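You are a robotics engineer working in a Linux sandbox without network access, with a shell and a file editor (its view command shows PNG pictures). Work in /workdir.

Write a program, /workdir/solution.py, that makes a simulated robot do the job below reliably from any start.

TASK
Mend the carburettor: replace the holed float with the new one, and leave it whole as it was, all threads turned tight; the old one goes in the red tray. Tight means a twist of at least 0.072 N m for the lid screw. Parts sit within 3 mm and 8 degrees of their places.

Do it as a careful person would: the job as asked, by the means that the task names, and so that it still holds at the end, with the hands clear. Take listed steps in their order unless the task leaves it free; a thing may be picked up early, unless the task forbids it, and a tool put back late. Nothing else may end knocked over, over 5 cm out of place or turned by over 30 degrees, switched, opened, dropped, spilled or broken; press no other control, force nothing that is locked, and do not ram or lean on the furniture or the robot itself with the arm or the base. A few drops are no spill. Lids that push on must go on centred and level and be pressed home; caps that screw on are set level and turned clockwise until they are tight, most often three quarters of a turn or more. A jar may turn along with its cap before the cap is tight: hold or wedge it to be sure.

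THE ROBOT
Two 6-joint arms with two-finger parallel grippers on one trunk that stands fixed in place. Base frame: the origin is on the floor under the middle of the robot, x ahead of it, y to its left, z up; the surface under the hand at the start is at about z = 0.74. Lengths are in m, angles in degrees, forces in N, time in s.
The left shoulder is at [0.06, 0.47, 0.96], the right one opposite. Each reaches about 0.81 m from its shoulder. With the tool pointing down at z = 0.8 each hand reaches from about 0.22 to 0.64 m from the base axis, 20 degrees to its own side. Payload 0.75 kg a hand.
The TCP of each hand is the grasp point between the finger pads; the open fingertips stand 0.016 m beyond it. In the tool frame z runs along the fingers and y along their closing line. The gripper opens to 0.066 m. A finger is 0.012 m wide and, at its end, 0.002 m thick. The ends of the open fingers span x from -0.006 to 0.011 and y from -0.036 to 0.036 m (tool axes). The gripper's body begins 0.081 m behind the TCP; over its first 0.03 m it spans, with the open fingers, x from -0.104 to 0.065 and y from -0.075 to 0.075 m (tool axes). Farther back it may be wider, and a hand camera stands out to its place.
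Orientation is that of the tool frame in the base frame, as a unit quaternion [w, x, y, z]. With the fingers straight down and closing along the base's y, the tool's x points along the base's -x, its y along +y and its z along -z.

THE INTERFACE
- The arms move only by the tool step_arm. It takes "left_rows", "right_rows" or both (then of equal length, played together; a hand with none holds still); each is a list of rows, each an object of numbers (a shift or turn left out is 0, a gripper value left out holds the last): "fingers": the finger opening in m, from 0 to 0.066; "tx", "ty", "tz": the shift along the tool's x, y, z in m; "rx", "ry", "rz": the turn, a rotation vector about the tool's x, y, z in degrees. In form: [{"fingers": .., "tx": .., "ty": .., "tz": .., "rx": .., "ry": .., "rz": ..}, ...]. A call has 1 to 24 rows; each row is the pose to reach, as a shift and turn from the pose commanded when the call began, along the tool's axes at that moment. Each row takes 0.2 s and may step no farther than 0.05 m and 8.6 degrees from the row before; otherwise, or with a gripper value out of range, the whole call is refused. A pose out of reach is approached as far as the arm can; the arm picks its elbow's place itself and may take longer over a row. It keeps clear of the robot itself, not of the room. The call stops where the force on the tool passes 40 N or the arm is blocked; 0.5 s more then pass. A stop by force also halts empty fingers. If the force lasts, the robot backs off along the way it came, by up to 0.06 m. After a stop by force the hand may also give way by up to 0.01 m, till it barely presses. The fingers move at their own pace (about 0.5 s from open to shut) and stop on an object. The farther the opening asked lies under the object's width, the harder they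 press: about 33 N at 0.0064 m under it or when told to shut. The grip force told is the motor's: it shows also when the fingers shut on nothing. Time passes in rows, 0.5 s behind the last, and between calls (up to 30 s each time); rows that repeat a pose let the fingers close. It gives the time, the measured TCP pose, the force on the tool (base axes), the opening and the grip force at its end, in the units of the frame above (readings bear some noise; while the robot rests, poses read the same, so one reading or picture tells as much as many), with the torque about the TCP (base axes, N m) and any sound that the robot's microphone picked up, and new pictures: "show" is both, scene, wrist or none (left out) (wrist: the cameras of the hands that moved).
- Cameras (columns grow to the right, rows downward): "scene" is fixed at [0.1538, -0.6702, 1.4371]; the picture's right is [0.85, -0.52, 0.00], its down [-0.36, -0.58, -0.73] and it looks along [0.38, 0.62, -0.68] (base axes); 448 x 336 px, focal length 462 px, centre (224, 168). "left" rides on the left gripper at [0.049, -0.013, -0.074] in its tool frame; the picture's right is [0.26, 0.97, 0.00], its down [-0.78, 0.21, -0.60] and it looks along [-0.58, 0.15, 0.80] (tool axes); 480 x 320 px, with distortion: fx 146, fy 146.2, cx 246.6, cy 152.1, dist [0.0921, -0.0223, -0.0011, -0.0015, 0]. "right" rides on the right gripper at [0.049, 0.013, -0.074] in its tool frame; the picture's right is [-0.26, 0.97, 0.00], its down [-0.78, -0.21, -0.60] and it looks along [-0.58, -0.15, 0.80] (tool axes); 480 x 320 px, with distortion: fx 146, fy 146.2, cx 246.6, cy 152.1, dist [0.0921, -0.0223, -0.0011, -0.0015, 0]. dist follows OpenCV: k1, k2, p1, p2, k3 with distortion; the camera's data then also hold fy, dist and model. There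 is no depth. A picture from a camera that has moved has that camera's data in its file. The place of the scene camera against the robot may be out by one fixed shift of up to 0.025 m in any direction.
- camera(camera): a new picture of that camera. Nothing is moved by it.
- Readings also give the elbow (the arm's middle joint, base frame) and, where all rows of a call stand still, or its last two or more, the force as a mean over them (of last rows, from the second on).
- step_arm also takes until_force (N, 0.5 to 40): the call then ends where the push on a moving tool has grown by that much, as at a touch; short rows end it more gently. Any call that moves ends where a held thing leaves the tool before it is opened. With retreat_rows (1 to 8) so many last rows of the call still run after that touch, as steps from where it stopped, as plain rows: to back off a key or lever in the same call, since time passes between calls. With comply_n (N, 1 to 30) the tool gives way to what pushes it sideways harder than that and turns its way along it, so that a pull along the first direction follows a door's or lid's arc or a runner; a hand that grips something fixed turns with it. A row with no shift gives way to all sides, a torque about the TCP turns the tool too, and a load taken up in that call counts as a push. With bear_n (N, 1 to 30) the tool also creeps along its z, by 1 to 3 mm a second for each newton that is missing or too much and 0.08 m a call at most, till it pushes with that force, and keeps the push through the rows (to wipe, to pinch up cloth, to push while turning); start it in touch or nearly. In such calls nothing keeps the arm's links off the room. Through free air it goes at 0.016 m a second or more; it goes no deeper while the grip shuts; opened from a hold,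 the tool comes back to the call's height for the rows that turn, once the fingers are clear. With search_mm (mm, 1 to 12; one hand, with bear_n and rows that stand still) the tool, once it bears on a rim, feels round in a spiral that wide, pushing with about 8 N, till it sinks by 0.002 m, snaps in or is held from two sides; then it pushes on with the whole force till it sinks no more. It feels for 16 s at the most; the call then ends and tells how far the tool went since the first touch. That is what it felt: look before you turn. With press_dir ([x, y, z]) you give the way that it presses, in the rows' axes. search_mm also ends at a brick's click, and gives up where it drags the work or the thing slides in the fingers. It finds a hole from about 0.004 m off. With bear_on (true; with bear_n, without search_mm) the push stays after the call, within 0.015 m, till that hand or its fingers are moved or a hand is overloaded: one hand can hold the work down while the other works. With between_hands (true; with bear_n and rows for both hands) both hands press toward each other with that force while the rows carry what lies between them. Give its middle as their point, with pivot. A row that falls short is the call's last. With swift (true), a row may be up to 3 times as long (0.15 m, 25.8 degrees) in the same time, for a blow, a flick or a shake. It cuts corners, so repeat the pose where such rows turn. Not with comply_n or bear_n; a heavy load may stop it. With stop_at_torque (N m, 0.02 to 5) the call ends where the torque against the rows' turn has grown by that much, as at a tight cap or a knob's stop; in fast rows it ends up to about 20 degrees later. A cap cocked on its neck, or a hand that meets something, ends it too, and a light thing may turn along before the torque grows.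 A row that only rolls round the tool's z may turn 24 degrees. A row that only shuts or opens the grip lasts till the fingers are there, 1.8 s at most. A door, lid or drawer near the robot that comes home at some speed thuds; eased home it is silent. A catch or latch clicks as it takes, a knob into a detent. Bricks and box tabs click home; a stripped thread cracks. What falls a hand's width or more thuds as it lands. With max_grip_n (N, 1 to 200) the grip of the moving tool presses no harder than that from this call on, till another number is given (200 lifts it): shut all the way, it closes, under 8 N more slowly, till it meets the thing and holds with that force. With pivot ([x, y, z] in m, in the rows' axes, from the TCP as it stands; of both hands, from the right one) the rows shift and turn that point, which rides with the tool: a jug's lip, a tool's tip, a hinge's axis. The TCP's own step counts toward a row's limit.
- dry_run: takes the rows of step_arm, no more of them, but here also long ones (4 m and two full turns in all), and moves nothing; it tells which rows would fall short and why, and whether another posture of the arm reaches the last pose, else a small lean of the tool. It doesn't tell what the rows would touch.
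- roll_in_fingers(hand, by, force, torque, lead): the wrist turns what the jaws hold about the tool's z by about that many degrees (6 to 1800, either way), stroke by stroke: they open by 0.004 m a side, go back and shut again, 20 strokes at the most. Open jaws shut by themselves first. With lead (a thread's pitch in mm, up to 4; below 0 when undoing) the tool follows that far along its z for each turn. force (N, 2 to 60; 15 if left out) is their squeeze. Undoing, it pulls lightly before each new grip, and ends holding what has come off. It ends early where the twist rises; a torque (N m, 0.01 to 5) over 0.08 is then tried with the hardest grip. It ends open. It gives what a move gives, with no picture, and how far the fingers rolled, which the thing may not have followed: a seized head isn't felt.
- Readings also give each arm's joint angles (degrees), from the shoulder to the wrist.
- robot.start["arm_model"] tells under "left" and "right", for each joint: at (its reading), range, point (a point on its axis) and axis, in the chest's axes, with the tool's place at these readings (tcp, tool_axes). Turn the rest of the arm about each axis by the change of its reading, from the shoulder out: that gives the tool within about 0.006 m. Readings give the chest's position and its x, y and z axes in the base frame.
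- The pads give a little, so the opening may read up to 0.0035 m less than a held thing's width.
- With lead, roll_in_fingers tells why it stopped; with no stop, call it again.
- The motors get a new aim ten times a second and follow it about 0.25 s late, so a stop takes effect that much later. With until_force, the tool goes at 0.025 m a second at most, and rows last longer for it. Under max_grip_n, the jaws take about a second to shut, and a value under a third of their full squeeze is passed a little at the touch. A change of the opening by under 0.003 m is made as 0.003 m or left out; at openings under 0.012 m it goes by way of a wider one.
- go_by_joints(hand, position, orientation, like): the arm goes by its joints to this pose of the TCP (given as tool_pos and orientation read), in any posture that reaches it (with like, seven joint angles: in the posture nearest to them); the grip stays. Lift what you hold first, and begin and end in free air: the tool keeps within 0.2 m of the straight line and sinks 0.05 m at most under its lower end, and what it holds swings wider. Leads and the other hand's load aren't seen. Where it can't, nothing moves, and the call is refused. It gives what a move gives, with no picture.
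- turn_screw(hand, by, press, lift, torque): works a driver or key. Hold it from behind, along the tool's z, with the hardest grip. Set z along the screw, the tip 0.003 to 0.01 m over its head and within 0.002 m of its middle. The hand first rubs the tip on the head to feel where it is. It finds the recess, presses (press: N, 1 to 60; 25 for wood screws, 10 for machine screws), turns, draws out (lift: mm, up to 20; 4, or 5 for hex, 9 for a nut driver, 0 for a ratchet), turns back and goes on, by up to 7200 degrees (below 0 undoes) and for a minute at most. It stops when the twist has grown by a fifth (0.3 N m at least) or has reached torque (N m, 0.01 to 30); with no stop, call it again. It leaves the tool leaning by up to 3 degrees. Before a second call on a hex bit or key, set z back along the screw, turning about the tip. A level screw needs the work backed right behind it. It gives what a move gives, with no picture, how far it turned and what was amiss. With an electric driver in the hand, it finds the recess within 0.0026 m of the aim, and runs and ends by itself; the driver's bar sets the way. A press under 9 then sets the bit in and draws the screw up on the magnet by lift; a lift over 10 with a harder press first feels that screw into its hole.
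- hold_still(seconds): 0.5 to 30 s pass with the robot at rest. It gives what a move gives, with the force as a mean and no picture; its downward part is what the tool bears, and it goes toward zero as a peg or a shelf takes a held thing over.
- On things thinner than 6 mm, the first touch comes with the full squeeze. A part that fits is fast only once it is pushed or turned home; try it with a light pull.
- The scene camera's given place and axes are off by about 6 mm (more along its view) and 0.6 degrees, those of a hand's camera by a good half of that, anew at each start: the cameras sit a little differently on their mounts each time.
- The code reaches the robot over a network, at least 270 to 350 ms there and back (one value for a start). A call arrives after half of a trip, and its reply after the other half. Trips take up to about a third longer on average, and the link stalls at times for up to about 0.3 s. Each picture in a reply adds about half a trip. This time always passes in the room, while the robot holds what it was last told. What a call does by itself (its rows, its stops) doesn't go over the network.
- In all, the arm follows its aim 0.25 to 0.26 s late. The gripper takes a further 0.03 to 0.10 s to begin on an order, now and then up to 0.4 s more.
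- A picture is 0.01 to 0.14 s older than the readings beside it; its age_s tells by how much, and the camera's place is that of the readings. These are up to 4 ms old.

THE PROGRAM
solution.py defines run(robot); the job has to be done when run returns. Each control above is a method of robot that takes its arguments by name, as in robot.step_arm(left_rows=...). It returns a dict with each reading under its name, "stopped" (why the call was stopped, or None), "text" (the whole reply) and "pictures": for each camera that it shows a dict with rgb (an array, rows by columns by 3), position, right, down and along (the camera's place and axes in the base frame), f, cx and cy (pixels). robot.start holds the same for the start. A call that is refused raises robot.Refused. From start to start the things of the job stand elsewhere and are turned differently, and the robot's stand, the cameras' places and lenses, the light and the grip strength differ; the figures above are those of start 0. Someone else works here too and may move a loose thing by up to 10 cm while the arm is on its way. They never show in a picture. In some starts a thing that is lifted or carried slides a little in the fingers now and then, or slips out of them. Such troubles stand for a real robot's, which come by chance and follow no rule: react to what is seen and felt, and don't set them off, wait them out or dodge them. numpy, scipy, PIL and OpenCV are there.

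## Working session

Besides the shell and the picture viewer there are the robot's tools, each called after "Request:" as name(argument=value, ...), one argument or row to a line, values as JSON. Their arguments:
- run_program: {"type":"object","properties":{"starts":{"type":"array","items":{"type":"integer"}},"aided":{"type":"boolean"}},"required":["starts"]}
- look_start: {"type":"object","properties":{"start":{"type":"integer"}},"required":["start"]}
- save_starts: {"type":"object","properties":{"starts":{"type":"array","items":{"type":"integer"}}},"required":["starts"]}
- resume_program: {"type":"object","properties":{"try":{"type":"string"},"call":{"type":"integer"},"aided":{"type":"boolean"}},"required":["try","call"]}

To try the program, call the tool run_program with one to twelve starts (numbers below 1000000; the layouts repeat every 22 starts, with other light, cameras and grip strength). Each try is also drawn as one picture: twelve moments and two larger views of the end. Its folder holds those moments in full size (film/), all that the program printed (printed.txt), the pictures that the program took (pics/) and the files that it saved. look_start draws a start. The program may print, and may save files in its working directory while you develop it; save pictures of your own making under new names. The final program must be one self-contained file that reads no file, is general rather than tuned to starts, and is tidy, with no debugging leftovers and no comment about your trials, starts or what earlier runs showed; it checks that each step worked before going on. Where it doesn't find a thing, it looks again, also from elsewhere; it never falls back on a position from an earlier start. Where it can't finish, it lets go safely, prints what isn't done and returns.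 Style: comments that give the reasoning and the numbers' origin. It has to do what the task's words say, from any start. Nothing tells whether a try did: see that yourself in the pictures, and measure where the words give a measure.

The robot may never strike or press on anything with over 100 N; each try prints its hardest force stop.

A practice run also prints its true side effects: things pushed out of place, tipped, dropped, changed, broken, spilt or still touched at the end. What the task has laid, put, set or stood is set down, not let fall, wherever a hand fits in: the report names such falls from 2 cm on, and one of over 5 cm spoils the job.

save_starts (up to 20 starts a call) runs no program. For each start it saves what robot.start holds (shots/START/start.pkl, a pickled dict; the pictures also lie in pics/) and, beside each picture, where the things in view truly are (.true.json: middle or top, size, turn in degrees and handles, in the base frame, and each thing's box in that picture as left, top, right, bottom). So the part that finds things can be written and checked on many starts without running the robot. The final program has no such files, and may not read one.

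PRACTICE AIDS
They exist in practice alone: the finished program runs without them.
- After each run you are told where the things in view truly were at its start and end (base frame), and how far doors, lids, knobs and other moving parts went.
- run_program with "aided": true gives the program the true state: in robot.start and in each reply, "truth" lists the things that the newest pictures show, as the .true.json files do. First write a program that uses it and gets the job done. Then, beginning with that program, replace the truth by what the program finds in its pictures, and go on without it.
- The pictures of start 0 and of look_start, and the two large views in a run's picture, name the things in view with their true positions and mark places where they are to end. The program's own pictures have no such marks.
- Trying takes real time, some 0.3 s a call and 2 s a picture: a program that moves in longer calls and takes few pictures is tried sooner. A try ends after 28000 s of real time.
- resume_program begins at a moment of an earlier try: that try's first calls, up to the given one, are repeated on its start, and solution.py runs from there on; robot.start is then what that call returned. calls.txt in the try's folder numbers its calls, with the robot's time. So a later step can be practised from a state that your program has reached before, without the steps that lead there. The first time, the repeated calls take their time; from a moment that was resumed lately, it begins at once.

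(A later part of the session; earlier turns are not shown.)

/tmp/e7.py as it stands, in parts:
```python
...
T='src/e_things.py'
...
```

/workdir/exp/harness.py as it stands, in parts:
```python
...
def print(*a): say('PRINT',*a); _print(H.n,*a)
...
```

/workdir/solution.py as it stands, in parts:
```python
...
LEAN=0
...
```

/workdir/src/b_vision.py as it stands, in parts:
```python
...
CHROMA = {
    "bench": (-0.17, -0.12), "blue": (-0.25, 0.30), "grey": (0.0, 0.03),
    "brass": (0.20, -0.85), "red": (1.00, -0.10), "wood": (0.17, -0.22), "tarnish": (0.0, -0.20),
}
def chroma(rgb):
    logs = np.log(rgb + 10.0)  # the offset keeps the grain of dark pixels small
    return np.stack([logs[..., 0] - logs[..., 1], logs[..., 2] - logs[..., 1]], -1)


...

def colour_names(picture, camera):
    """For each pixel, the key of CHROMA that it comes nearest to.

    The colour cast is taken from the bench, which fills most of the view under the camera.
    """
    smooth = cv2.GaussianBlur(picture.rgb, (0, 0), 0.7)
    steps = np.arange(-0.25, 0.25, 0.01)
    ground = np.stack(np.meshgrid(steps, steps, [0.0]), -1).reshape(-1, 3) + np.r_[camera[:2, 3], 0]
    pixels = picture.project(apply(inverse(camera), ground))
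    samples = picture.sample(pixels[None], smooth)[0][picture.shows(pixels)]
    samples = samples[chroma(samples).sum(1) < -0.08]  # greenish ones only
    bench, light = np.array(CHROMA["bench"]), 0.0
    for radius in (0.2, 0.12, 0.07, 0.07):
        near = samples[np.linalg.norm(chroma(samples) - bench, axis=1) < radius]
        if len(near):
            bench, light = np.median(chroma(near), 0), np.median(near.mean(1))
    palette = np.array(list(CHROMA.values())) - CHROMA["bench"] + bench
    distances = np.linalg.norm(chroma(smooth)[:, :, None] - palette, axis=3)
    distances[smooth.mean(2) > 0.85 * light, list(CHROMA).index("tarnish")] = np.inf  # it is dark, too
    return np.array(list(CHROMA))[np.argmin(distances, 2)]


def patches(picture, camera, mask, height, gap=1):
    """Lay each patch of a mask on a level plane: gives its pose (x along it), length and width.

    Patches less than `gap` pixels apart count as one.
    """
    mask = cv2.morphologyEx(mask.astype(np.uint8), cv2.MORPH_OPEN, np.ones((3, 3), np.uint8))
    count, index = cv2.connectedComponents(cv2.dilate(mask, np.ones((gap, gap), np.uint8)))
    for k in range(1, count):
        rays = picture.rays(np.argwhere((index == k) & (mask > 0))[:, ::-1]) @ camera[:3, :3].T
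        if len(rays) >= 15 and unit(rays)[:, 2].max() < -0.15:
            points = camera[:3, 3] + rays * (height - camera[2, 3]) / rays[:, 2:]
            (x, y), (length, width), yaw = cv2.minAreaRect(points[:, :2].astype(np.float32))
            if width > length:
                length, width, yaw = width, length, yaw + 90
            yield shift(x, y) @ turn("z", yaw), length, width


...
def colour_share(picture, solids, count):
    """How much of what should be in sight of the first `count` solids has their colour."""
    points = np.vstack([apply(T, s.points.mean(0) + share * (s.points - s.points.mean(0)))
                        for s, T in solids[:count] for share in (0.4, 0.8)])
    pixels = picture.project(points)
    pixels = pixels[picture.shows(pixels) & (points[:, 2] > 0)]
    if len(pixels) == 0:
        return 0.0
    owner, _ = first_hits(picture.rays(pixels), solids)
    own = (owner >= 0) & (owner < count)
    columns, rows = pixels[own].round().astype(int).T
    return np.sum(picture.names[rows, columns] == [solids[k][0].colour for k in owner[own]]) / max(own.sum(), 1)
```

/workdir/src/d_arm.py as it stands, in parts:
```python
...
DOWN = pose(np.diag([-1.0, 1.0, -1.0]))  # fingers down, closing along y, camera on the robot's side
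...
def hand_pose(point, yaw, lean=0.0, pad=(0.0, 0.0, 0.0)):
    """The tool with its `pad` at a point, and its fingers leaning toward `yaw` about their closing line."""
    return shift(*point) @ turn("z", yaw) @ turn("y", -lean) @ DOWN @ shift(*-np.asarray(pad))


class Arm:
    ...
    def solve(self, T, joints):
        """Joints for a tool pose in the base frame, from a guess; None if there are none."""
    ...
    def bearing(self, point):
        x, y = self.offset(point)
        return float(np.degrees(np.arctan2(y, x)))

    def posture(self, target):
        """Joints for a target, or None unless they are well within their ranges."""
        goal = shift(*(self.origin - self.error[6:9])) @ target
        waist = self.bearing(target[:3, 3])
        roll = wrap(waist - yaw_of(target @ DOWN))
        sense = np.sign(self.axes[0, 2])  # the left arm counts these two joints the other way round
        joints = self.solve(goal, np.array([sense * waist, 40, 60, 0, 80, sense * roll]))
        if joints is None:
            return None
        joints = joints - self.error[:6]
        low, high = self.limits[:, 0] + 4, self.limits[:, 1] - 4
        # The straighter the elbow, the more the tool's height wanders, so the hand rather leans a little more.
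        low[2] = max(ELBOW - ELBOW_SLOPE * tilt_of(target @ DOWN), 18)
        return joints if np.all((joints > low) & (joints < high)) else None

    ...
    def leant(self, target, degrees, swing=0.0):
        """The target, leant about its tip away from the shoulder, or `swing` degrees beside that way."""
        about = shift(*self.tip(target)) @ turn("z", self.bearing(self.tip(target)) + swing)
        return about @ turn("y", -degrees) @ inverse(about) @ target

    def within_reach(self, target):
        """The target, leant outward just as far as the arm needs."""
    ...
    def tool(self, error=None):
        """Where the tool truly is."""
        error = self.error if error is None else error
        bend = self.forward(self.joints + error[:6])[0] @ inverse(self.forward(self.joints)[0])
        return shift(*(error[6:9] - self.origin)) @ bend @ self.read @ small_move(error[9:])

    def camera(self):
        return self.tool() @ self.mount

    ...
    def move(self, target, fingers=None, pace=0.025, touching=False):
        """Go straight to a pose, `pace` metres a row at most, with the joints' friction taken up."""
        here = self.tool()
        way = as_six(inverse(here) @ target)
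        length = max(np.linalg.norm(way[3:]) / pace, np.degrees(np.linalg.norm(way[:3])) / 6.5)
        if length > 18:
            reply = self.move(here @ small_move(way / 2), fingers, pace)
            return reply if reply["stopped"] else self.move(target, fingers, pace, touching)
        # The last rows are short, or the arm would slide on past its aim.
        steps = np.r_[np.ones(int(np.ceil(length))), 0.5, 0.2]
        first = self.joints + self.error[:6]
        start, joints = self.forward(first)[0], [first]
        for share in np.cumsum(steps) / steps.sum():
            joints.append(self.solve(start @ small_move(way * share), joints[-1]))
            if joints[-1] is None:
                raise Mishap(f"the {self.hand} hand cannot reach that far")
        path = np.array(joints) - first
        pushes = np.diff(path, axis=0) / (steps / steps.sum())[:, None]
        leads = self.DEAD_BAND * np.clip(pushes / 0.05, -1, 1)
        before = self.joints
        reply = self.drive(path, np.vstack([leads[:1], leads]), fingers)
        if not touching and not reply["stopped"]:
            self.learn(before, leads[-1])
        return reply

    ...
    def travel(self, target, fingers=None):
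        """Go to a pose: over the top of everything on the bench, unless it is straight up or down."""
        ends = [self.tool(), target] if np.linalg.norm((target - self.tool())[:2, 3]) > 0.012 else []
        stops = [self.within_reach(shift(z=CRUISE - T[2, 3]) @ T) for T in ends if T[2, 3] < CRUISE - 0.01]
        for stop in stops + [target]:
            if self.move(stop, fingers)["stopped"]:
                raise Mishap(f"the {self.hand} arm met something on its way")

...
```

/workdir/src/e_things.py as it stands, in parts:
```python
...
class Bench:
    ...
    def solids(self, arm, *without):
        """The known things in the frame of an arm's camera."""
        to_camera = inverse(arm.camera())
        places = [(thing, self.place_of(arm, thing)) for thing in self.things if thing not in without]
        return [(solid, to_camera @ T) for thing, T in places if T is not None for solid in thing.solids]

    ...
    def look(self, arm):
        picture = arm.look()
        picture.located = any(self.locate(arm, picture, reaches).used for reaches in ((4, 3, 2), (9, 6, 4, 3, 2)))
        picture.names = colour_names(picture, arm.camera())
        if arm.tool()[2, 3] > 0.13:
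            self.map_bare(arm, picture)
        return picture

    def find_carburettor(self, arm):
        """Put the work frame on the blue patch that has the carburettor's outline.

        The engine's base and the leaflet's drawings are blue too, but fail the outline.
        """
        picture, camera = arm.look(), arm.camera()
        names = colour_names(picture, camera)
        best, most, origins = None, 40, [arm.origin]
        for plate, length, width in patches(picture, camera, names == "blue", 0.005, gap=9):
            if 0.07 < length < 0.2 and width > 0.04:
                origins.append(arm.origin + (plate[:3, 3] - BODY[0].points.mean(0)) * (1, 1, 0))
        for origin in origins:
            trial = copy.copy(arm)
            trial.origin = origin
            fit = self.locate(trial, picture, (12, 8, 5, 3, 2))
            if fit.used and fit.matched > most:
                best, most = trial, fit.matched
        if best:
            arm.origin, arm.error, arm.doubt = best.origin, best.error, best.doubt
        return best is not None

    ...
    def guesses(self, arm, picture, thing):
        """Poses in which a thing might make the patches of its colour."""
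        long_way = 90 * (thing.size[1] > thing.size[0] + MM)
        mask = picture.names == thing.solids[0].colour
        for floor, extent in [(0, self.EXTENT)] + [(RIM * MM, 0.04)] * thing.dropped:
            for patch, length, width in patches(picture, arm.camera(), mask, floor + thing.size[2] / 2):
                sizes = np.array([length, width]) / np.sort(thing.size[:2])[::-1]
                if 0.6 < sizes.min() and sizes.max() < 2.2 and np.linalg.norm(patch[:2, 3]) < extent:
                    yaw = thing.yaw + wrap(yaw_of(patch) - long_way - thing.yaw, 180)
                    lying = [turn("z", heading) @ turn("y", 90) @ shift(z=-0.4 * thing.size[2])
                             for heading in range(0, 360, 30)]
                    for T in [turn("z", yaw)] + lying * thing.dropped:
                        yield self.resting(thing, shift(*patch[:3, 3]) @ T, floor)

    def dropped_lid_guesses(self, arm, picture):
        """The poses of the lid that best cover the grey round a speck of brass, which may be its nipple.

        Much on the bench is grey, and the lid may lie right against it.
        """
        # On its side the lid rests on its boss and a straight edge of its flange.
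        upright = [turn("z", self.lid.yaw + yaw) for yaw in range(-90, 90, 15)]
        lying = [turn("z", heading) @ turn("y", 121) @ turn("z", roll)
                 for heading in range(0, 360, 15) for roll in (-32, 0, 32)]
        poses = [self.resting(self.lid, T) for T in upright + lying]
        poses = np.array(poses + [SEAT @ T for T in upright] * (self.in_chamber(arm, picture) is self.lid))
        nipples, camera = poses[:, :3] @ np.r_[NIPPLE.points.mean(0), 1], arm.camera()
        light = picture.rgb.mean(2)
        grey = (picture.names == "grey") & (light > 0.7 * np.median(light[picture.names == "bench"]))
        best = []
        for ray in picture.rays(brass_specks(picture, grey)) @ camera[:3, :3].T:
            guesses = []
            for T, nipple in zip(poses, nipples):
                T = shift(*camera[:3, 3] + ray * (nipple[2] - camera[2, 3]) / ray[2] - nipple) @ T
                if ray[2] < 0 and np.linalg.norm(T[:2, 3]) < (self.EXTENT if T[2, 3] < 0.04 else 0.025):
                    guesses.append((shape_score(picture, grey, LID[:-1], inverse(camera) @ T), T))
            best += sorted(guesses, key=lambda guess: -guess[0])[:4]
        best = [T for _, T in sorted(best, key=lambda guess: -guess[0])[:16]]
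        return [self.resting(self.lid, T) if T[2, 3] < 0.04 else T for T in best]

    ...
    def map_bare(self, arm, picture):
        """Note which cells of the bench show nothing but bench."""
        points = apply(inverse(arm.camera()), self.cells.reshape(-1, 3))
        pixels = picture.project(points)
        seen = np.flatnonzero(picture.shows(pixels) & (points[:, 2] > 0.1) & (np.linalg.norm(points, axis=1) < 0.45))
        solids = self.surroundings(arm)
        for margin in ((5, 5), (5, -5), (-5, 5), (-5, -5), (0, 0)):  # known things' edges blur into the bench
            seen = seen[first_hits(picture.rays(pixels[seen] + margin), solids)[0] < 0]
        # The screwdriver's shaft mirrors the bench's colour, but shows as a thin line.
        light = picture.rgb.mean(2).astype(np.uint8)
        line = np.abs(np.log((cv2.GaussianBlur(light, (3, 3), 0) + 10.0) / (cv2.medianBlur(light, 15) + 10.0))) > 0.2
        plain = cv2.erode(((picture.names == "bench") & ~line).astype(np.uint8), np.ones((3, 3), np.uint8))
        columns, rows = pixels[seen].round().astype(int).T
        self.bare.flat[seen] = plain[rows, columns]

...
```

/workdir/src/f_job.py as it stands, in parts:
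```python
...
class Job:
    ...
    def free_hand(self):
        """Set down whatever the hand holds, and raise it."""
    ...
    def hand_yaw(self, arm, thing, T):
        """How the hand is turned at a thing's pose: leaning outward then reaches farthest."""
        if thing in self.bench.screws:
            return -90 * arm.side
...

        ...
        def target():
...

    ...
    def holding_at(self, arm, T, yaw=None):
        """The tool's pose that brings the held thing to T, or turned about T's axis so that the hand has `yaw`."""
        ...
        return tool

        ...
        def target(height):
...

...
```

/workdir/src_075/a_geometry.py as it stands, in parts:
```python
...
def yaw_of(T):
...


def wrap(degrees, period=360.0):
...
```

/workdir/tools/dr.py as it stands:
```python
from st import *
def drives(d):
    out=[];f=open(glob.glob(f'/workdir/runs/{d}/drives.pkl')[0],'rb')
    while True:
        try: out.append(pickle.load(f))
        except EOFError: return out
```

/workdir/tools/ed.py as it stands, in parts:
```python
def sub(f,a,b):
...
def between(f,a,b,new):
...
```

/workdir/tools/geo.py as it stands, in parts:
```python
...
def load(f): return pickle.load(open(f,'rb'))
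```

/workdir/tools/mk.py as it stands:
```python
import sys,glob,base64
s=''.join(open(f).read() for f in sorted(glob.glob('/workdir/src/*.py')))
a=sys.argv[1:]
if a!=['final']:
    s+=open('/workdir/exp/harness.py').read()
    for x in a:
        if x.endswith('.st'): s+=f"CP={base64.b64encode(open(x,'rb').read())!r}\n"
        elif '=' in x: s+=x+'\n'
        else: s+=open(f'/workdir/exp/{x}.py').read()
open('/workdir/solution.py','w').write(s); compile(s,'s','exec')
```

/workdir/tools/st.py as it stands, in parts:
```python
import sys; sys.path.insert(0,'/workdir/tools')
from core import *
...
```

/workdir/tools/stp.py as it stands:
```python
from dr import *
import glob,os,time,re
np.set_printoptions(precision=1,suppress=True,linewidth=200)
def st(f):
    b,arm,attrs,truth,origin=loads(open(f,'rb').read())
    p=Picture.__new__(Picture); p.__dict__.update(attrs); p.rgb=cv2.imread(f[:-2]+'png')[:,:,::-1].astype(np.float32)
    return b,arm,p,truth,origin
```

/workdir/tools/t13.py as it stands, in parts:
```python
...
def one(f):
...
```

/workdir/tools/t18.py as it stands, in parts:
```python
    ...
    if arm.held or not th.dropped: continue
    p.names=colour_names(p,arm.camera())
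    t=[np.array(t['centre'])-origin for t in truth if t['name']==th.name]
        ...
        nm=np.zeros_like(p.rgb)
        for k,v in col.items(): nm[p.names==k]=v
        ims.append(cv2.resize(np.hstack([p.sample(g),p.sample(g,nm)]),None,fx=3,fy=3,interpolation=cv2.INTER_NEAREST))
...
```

View /workdir/view/a.png

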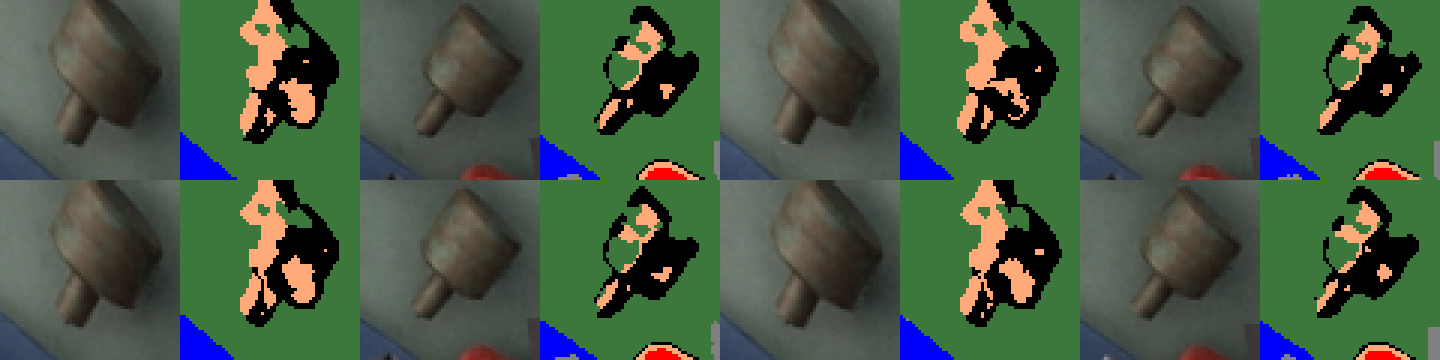

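```bash
cd /workdir && cat > /tmp/e.py <<'EOF'
import sys; sys.path.insert(0,'/workdir/tools')
from ed import *
sub('src/b_vision.py','"tarnish": (0.0, -0.20)','"tarnish": (-0.02, -0.18)')
sub('src/b_vision.py','''def colour_names(picture, camera):
    """For each pixel, the key of CHROMA that it comes nearest to.
''','''def colour_masks(picture, camera):
    """For each key of CHROMA, the pixels that come nearest to it.
''')
between('src/b_vision.py','    palette = np.array(list(CHROMA','def patches','''    shades = chroma(smooth) - bench + CHROMA["bench"]
    away = {name: np.linalg.norm(shades - shade, axis=2) for name, shade in CHROMA.items()}
    # Tarnish is too much like wood, so the two don't compete. It is the darker one.
    nearest = {but: np.min([away[name] for name in away if name != but], 0) for but in ("wood", "tarnish")}
    masks = {name: away[name] == nearest["tarnish"] for name in CHROMA}
    masks["tarnish"] = (away["tarnish"] == nearest["wood"]) & (smooth.mean(2) < 1.15 * light)
    return masks


''')
sub('src/b_vision.py','''    return np.sum(picture.names[rows, columns] == [solids[k][0].colour for k in owner[own]]) / max(own.sum(), 1)
''','''    hits = [picture.masks[solids[k][0].colour][row, column] for k, row, column in zip(owner[own], rows, columns)]
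    return sum(hits) / max(len(hits), 1)
''')
sub('src/e_things.py','picture.names = colour_names(picture, arm.camera())','picture.masks = colour_masks(picture, arm.camera())')
sub('src/e_things.py','''        names = colour_names(picture, camera)
''','''        blue = colour_masks(picture, camera)["blue"]
''')
sub('src/e_things.py','names == "blue"','blue')
sub('src/e_things.py','picture.names == thing.solids[0].colour','picture.masks[thing.solids[0].colour]')
sub('src/e_things.py','(picture.names == "grey") & (light > 0.7 * np.median(light[picture.names == "bench"]))','picture.masks["grey"] & (light > 0.7 * np.median(light[picture.masks["bench"]]))')
sub('src/e_things.py','((picture.names == "bench") & ~line)','(picture.masks["bench"] & ~line)')
EOF
python /tmp/e.py; grep -n "names" src/*.py; sed -i "s/'names'/'masks'/" exp/harness.py; sed -i 's/p.names=colour_names/p.masks=colour_masks/; s/p.names==k/p.masks[k]/' tools/t18.py tools/st.py tools/t11.py tools/t13.py; ./py tools/t18.py 082_start1 old_float 0;  ./py tools/t18.py 079_start1 old_float 0
```

```text
Counter({(False, False, False): 46, (True, True, False): 28, (False, True, False): 4})
runs/079_start1/p0223.st True False None 0.6
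runs/079_start1/p0235.st True False None 0.5
runs/079_start1/p0257.st True False None 0.5
runs/079_start1/p0259.st True False None 0.8
runs/079_start1/p0267.st True True [-18.  -4. -36.] 0.0
runs/079_start1/p0270.st True False None 0.8
runs/079_start1/p0275.st True False None 0.4
runs/079_start1/p0277.st True False None 0.6
runs/079_start1/p0281.st True False None 0.6
runs/079_start1/p0285.st True False None 0.5
runs/079_start1/p0297.st True False None 0.1
Counter({(False, False, False): 15, (True, False, False): 10, (True, True, False): 5, (False, True, False): 3, (True, True, True): 1})
```

```bash
cd /workdir && python tools/mk.py runs/076_start1/cp04_204.st N0=204 'WHAT="old_float"' LOST=0 SEED=2 ND=6 LAY=1 'RAD=(.001,.015)' 'CENTRE=(-.10,.09,0.)' LEAN=0 drop
```

```text
(no output)
```

Request:
resume_program(
  try="076_start1",
  call=204,
  aided=true,
)

```text
start 1: the program ran to its end; ended at 591 s after 64 calls; force stops 0; side effects: cb float old is still touched; picture: runs/083_start1/film.png
truly, at the start (base frame, m): new float middle [0.557, 0.128, 0.766], turned -132.0 degrees; float chamber lid middle [0.483, -0.09, 0.821], turned -90.0 degrees; red tray top [0.468, 0.036, 0.744], turned 7.0 degrees; cross screwdriver middle [0.407, -0.251, 0.755], turned 80.0 degrees; screw block middle [0.483, -0.251, 0.746], turned -81.0 degrees; red tray middle [0.468, 0.036, 0.751], turned -173.0 degrees; finned head middle [0.398, -0.45, 0.755], turned -90.0 degrees; new barrel middle [0.556, -0.465, 0.778], turned -90.0 degrees; carburettor leaflet middle [0.752, -0.12, 0.873], turned -74.0 degrees
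truly, at the end (base frame, m): new float middle [0.557, 0.128, 0.766], turned -132.0 degrees; float chamber lid middle [0.364, -0.104, 0.761], turned -91.0 degrees; holed float middle [0.33, 0.027, 0.888], turned -143.0 degrees; red tray top [0.468, 0.036, 0.744], turned 7.0 degrees; red tray middle [0.468, 0.036, 0.751], turned -173.0 degrees; finned head middle [0.398, -0.45, 0.755], turned -90.0 degrees; cross screwdriver middle [0.407, -0.251, 0.755], turned 80.0 degrees; head nut middle [0.326, -0.56, 0.754], turned -90.0 degrees; head nut middle [0.326, -0.607, 0.754], turned -90.0 degrees; brass washer middle [0.378, -0.607, 0.757], turned -90.0 degrees; screw block middle [0.482, -0.251, 0.746], turned -81.0 degrees; head nut middle [0.326, -0.654, 0.754], turned -90.0 degrees; new piston middle [0.483, -0.575, 0.762], turned -90.0 degrees; brass washer middle [0.378, -0.654, 0.757], turned -90.0 degrees; new barrel middle [0.556, -0.465, 0.778], turned -90.0 degrees; head nut middle [0.326, -0.701, 0.754], turned -90.0 degrees
220 fell [(array([-168.,  127.,   17.]), 90)]
268 FAILED Refused('row 1 steps farther than a row can; nothing moved')
```

```bash
cd /workdir && grep -v ' look ' runs/083_start1/log.txt | cut -c1-150 | uniq -f2 -c | grep -v 'down to' | head -70; python tools/mk.py runs/076_start1/cp04_204.st N0=204 'WHAT="new_float"' LOST=0 SEED=3 ND=6 LAY=1 'RAD=(.001,.015)' 'CENTRE=(-.10,.12,0.)' LEAN=0 drop
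```

```text
      1  204      0  ===== drop 0
      1  204      0  > pick right holed float 0
      1  213    480   grip 0.0104 32.7 [ 3.   2.2 79. ] yaw 41 lean 0.3 [3.7 0.  9. ]
      1  220    495  PRINT fell [(array([-168.,  127.,   17.]), 90)]
      1  220    495  ===== drop 1
      1  220    495  > search right holed float
      6  223    499   spot False holed float
      1  235    523   spot True holed float est [-168.4  128.5   15.4] y148 t94 ERR [-0.4  1.5 -1.6] true y-122 t90
      1  237    527   spot True holed float est [-168.8  128.4   15.9] y152 t93 ERR [-0.8  1.4 -1.1] true y-122 t90
      1  237    527  > stand_up holed float
      1  237    527   > park right
      1  239    535   > calibrate left
      1  246    545    mount [ 1.5  0.1 -0.7] 0.89
      1  247    545    carb True left [472.7 -94.2 738.2] [ 0.1  0.1  0.1  1.   1.4 -1.1]
      1  257    564   spot True holed float est [-167.1  129.7   19.3] y146 t85 ERR [0.9 2.7 2.3] true y-122 t90
      1  257    564   free [-110.   95.    0.]
      1  268    591  FAILED Refused('row 1 steps farther than a row can; nothing moved')
      1  268    591  ^^^^^^^^^^^^^^^^^^^^^^
      1   File "solution.py", line 2016, in move
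      1     r=_move(arm,T,fingers,pace,touching)
      1   File "solution.py", line 842, in move
      1     reply = self.drive(path, np.vstack([leads[:1], leads]), fingers)
      1   File "solution.py", line 2041, in drive
      1     r=_drive(arm,path,leads,fingers,**k)
      1   File "solution.py", line 811, in drive
      1     return self.play(rows, **options)
      1            ~~~~~~~~~^^^^^^^^^^^^^^^^^
      1   File "solution.py", line 778, in play
      1     reply = self.robot.step_arm(**{self.hand + "_rows": rows}, **options)
      1   File "solution.py", line 1909, in f
      1     H.n+=1; r=v(**a); H.time=r.get('time',H.time); H.reply=r
      1               ~^^^^^
      1 Refused: row 1 steps farther than a row can; nothing moved
      1 
```

Request:
resume_program(
  try="076_start1",
  call=204,
  aided=true,
)

```text
start 1: the program ran to its end; ended at 781 s after 149 calls; force stops 0; side effects: cb float on the floor; picture: runs/084_start1/film.png
truly, at the start (base frame, m): new float middle [0.557, 0.128, 0.766], turned -132.0 degrees; float chamber lid middle [0.483, -0.09, 0.821], turned -90.0 degrees; red tray top [0.468, 0.036, 0.744], turned 7.0 degrees; cross screwdriver middle [0.407, -0.251, 0.755], turned 80.0 degrees; screw block middle [0.483, -0.251, 0.746], turned -81.0 degrees; red tray middle [0.468, 0.036, 0.751], turned -173.0 degrees; finned head middle [0.398, -0.45, 0.755], turned -90.0 degrees; new barrel middle [0.556, -0.465, 0.778], turned -90.0 degrees; carburettor leaflet middle [0.752, -0.12, 0.873], turned -74.0 degrees
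truly, at the end (base frame, m): float chamber lid middle [0.364, -0.104, 0.761], turned -91.0 degrees; lid screw middle [0.484, -0.269, 0.752], turned -72.0 degrees; lid screw middle [0.479, -0.234, 0.751], turned 119.0 degrees; holed float middle [0.483, -0.09, 0.795], turned -90.0 degrees; red tray top [0.468, 0.036, 0.744], turned 7.0 degrees; new barrel middle [0.556, -0.465, 0.778], turned -90.0 degrees; screw block middle [0.482, -0.251, 0.746], turned -81.0 degrees; finned head middle [0.398, -0.45, 0.755], turned -90.0 degrees; cross screwdriver middle [0.407, -0.251, 0.755], turned 80.0 degrees; black plug cap middle [0.568, -0.575, 0.761], turned -90.0 degrees; new piston middle [0.483, -0.575, 0.762], turned -90.0 degrees; carburettor leaflet middle [0.752, -0.12, 0.873], turned -74.0 degrees; head nut middle [0.326, -0.56, 0.754], turned -90.0 degrees; head nut middle [0.326, -0.607, 0.754], turned -90.0 degrees; head nut middle [0.326, -0.654, 0.754], turned -90.0 degrees; top end leaflet middle [0.747, -0.7, 0.873], turned -90.0 degrees
236 fell [(array([-113.,  114.,   26.]), 0)]
267 fell [(array([-89., 115.,  26.]), 0)]
289 fell [(array([ 439.,  916., -723.]), 90)]
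353 FAILED Failure('the new float is nowhere to be seen')
```

```bash
cd /workdir && cat > /tmp/t.py <<'EOF'
from stp import *
for d in drives('083_start1')[-9:]:
    print(d['n'],d['hand'],'j',d['j'],'gone',d['gone'],'want',d['path'][-1],'droop',d['droop'],d['T1'][:3,3]*1000)
A=np.array([d['droop'] for r in glob.glob('runs/076_*') for d in drives(r[5:])]); print(np.percentile(A,[0,1,50,99,100],axis=0))
EOF
./py /tmp/t.py; grep -n "limits" /dev/null; python -c "
import pickle,glob
s=pickle.load(open(sorted(glob.glob('/workdir/shots/*/start.pkl'))[0],'rb')); print(s['arm_model']['left']['range'])"
```

```text
256 left j [57.8 40.1 59.2 -0.9 78.5 -1. ] gone [ 0.2  1.   3.5 -0.3 -4.6  0.3] want [ 0.2  1.2  3.6 -0.1 -4.6  0.2] droop [ 0.1  0.6  0.1 -0.1 -0.4  0.2] [-128.6  110.3  136.2]
258 left j [58.  41.1 62.7 -1.2 73.9 -0.7] gone [ 0.  -1.2 -3.1  0.   4.7  0. ] want [-0.  -1.4 -3.   0.   4.4 -0. ] droop [ 0.2  0.6  0.3  0.1 -0.3  0.2] [-129.2  109.7  163.2]
259 left j [58.  39.9 59.6 -1.2 78.6 -0.7] gone [  1.6  -5.8  10.3   0.2  -4.6 -74.1] want [  1.6  -5.9  10.4   0.   -4.5 -74.2] droop [ 0.2  0.6  0.1  0.1 -0.4  0.2] [-155.   123.1  164. ]
260 left j [ 59.6  34.1  69.9  -1.   74.  -74.8] gone [  1.8  -5.3   8.8   0.   -3.6 -74.1] want [  1.7  -5.2   8.8   0.   -3.6 -74.3] droop [ 0.1  0.5  0.2  0.1 -0.4  0.2] [-180.5  138.7  164.9]
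261 left j [  61.4   28.8   78.7   -1.    70.4 -148.9] gone [  0.1   8.    5.7  -0.3 -13.8   0. ] want [  0.1   8.    5.9  -0.  -14.   -0. ] droop [ 0.2  0.5  0.1  0.1 -0.4  0.1] [-180.   136.7   70.4]
263 left j [  61.5   36.8   84.4   -1.3   56.6 -148.9] gone [ 0.   4.3  1.   0.2 -5.4  0. ] want [-0.1  4.3  1.   0.3 -5.1  0. ] droop [ 0.2  0.5  0.2  0.2 -0.5  0.1] [-180.9  137.7   29.4]
265 left j [  61.4   41.1   85.5   -0.8   51.  -148.9] gone [ 0.  -4.5 -0.2 -0.2  4.9  0. ] want [-0.  -4.4 -0.7 -0.   5.1  0. ] droop [ 0.1  0.4  0.4  0.2 -0.4  0.1] [-181.9  139.2   67.8]
266 left j [  61.4   36.6   85.3   -1.    55.9 -148.9] gone [ 0.  -8.2 -5.6  0.1 13.9 -0.1] want [-0.  -8.2 -6.   0.  14.1 -0. ] droop [ 0.1  0.4  0.3  0.3 -0.4  0.1] [-182.5  140.2  164.1]
267 left j [  61.4   28.4   79.7   -0.9   69.8 -149. ] gone [  4.7  15.9 -25.3 -16.2  24.7 -26. ] want [  6.9  23.6 -36.5 -26.9  32.7 -44.2] droop [ 0.1  0.4  0.2  0.3 -0.3  0.1] [-160.8  129.9  163.2]
[[-0.5 -1.1 -0.3 -0.3 -1.6 -0.7]
 [-0.2 -0.7 -0.2 -0.1 -1.1 -0.4]
 [-0.  -0.2  0.6  0.1 -0.5 -0. ]
 [ 0.1  0.2  1.7  0.4 -0.   0.2]
 [ 0.2  0.5  2.3  0.5  0.1  0.3]]
[[-175.0, 175.0], [-104.0, 70.0], [0.0, 0.0], [2.0, 178.0], [-175.0, 175.0], [-105.0, 126.0], [-175.0, 175.0]]
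```

```bash
cd /workdir && cat > /tmp/e.py <<'EOF'
import sys; sys.path.insert(0,'/workdir/tools')
from ed import *
sub('src/d_arm.py','''        waist = self.bearing(target[:3, 3])
        roll = wrap(waist - yaw_of(target @ DOWN))
        sense = np.sign(self.axes[0, 2])  # the left arm counts these two joints the other way round
        joints = self.solve(goal, np.array([sense * waist, 40, 60, 0, 80, sense * roll]))
''','''        # The left arm counts its first and last joints the other way round.
        waist, roll = np.sign(self.axes[0, 2]) * np.array([self.bearing(target[:3, 3]), self.roll(target)])
        joints = self.solve(goal, np.array([waist, 40, 60, 0, 80, roll]))
''')
sub('src/d_arm.py','''    def posture(self, target):
''','''    def roll(self, T):
        return wrap(self.bearing(T[:3, 3]) - yaw_of(T @ DOWN))

    def posture(self, target):
''')
sub('src/d_arm.py','''        ends = [self.tool(), target] if np.linalg.norm((target - self.tool())[:2, 3]) > 0.012 else []
''','''        here = self.tool()
        ends = [here, target] if np.linalg.norm((target - here)[:2, 3]) > 0.012 else []
        if abs(self.roll(target) - self.roll(here)) > 150:  # the wrist may have to go the long way round
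            ends = [here, hand_pose(here[:2, 3], self.bearing(here[:3, 3])), target]
''')
sub('src/d_arm.py','''            if joints[-1] is None:
                raise''','''            if joints[-1] is None or np.any(np.clip(joints[-1], *self.limits.T) != joints[-1]):
                raise''')
EOF
python /tmp/e.py;  python tools/mk.py runs/076_start1/cp04_204.st N0=204 'WHAT="old_float"' LOST=0 SEED=2 ND=4 LAY=1 'RAD=(.001,.015)' 'CENTRE=(-.10,.09,0.)' LEAN=0 drop
```

```text
(no output)
```

Request:
resume_program(
  try="076_start1",
  call=204,
  aided=true,
)

```text
start 1: the program ran to its end; ended at 785 s after 148 calls; force stops 0; side effects: none; picture: runs/085_start1/film.png
truly, at the start (base frame, m): new float middle [0.557, 0.128, 0.766], turned -132.0 degrees; float chamber lid middle [0.483, -0.09, 0.821], turned -90.0 degrees; red tray top [0.468, 0.036, 0.744], turned 7.0 degrees; cross screwdriver middle [0.407, -0.251, 0.755], turned 80.0 degrees; screw block middle [0.483, -0.251, 0.746], turned -81.0 degrees; red tray middle [0.468, 0.036, 0.751], turned -173.0 degrees; finned head middle [0.398, -0.45, 0.755], turned -90.0 degrees; new barrel middle [0.556, -0.465, 0.778], turned -90.0 degrees; carburettor leaflet middle [0.752, -0.12, 0.873], turned -74.0 degrees
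truly, at the end (base frame, m): new float middle [0.557, 0.128, 0.766], turned -132.0 degrees; float chamber lid middle [0.366, -0.122, 0.761], turned -116.0 degrees; holed float middle [0.361, 0.023, 0.757], turned -123.0 degrees; red tray top [0.468, 0.036, 0.744], turned 7.0 degrees; red tray middle [0.468, 0.036, 0.751], turned -173.0 degrees; cross screwdriver middle [0.407, -0.251, 0.755], turned 80.0 degrees; carburettor leaflet middle [0.752, -0.12, 0.873], turned -74.0 degrees
220 fell [(array([-139.,   53.,   17.]), 90)]
275 fell [(array([-92.,  80.,  26.]), 0)]
298 fell [(array([-139.,   37.,   17.]), 90)]
352 fell [(array([-122.,  113.,   17.]), 90)]
```

```bash
cd /workdir && python tools/mk.py runs/068_start2/cp03_214.st N0=214 'WHAT="lid"' LOST=0 LAY=0 SEED=1 ND=10 'RAD=(.004,.022)' 'CENTRE=(0,0,.064)' LEAN=5 drop
```

```text
(no output)
```

Request:
resume_program(
  try="068_start2",
  call=214,
  aided=true,
)

```text
start 2: the program crashed; ended at 559 s after 10 calls; force stops 0; side effects: none; picture: runs/086_start2/film.png
truly, at the start (base frame, m): new float middle [0.559, 0.199, 0.766], turned 70.0 degrees; float chamber lid middle [0.483, 0.06, 0.821], turned -90.0 degrees; red tray top [0.344, 0.134, 0.744], turned 107.0 degrees; cross screwdriver middle [0.376, -0.065, 0.755], turned 58.0 degrees; red tray middle [0.344, 0.134, 0.751], turned -73.0 degrees; finned head middle [0.398, -0.3, 0.755], turned -90.0 degrees
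truly, at the end (base frame, m): new float middle [0.559, 0.199, 0.766], turned 70.0 degrees; float chamber lid middle [0.483, 0.06, 0.821], turned -75.0 degrees; lid screw middle [0.358, 0.02, 0.748], turned -145.0 degrees; red tray top [0.344, 0.134, 0.744], turned 107.0 degrees; screw block middle [0.638, 0.016, 0.746], turned -97.0 degrees; red tray middle [0.344, 0.134, 0.751], turned -73.0 degrees; cross screwdriver middle [0.376, -0.065, 0.755], turned 58.0 degrees; head nut middle [0.326, -0.41, 0.754], turned -90.0 degrees; head nut middle [0.326, -0.457, 0.754], turned -90.0 degrees; brass washer middle [0.378, -0.41, 0.757], turned -90.0 degrees; head nut middle [0.326, -0.504, 0.754], turned -90.0 degrees; finned head middle [0.398, -0.3, 0.755], turned -90.0 degrees; head nut middle [0.326, -0.551, 0.754], turned -90.0 degrees; carburettor leaflet middle [0.788, 0.045, 0.873], turned -91.0 degrees; small parts board middle [0.353, -0.535, 0.751], turned -90.0 degrees; new piston middle [0.483, -0.425, 0.762], turned -90.0 degrees
224 !! None stopped in row 5 (left hand): the held thing left the tool; the commanded pose is now the measured one
Traceback (most recent call last):
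  File "solution.py", line 2082, in run
    else: a.travel(a.within_reach(a.leant(job.holding_at(a,T,job.hand_yaw(a,th,T)),LEAN)))
          ~~~~~~~~^^^^^^^^^^^^^^^^^^^^^^^^^^^^^^^^^^^^^^^^^^^^^^^^^^^^^^^^^^^^^^^^^^^^^^^^
  File "solution.py", line 861, in travel
    if self.move(stop, fingers)["stopped"]:
       ~~~~~~~~~^^^^^^^^^^^^^^^
  File "solution.py", line 2021, in move
    r=_move(arm,T,fingers,pace,touching)
  File "solution.py", line 844, in move
    reply = self.drive(path, np.vstack([leads[:1], leads]), fingers)
  File "solution.py", line 2046, in drive
    r=_drive(arm,path,leads,fingers,**k)
  File "solution.py", line 813, in drive
    return self.play(rows, **options)
           ~~~~~~~~~^^^^^^^^^^^^^^^^^
  File "solution.py", line 787, in play
    raise Mishap(f"the {thing.name} slipped out of the fingers")
<run_path>.Mishap: the lid slipped out of the fingers
```

```bash
cd /workdir && python - <<'EOF'
s=open('exp/drop.py').read()
s=s.replace("""        else: a.travel(a.within_reach(a.leant(job.holding_at(a,T,job.hand_yaw(a,th,T)),LEAN)))
""","""        else:
            try: a.travel(a.within_reach(a.leant(job.holding_at(a,T,job.hand_yaw(a,th,T)),LEAN)))
            except Mishap as e: print(e); job.free_hand(); continue
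""")
open('exp/drop.py','w').write(s)
EOF
python tools/mk.py runs/068_start2/cp03_214.st N0=214 'WHAT="lid"' LOST=0 LAY=0 SEED=1 ND=11 'RAD=(.004,.022)' 'CENTRE=(0,0,.064)' LEAN=5 drop
```

```text
(no output)
```

Request:
resume_program(
  try="068_start2",
  call=214,
  aided=true,
)

```text
start 2: the program ran to its end; ended at 720 s after 78 calls; force stops 0; side effects: none; picture: runs/087_start2/film.png
truly, at the start (base frame, m): new float middle [0.559, 0.199, 0.766], turned 70.0 degrees; float chamber lid middle [0.483, 0.06, 0.821], turned -90.0 degrees; red tray top [0.344, 0.134, 0.744], turned 107.0 degrees; cross screwdriver middle [0.376, -0.065, 0.755], turned 58.0 degrees; red tray middle [0.344, 0.134, 0.751], turned -73.0 degrees; finned head middle [0.398, -0.3, 0.755], turned -90.0 degrees
truly, at the end (base frame, m): new float middle [0.559, 0.199, 0.766], turned 70.0 degrees; float chamber lid middle [0.501, 0.037, 0.833], turned -32.0 degrees; lid screw middle [0.358, 0.02, 0.748], turned -145.0 degrees; holed float middle [0.481, 0.06, 0.795], turned -90.0 degrees; red tray top [0.344, 0.134, 0.744], turned 107.0 degrees; cross screwdriver middle [0.376, -0.065, 0.755], turned 58.0 degrees; head nut middle [0.326, -0.41, 0.754], turned -90.0 degrees; head nut middle [0.326, -0.457, 0.754], turned -90.0 degrees; brass washer middle [0.378, -0.41, 0.757], turned -90.0 degrees; screw block middle [0.638, 0.016, 0.746], turned -97.0 degrees; head nut middle [0.326, -0.504, 0.754], turned -90.0 degrees; brass washer middle [0.378, -0.457, 0.757], turned -90.0 degrees; finned head middle [0.398, -0.3, 0.755], turned -90.0 degrees; brass washer middle [0.378, -0.504, 0.757], turned -90.0 degrees; head nut middle [0.326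, -0.551, 0.754], turned -90.0 degrees; red tray middle [0.344, 0.134, 0.751], turned -73.0 degrees
229 fell [(array([ 18., -23.,  93.]), 31)]
292 FAILED Failure('the lid is nowhere to be seen')
```

```bash
cd /workdir && python tools/mk.py && cp -r src src_088
```

```text
(no output)
```

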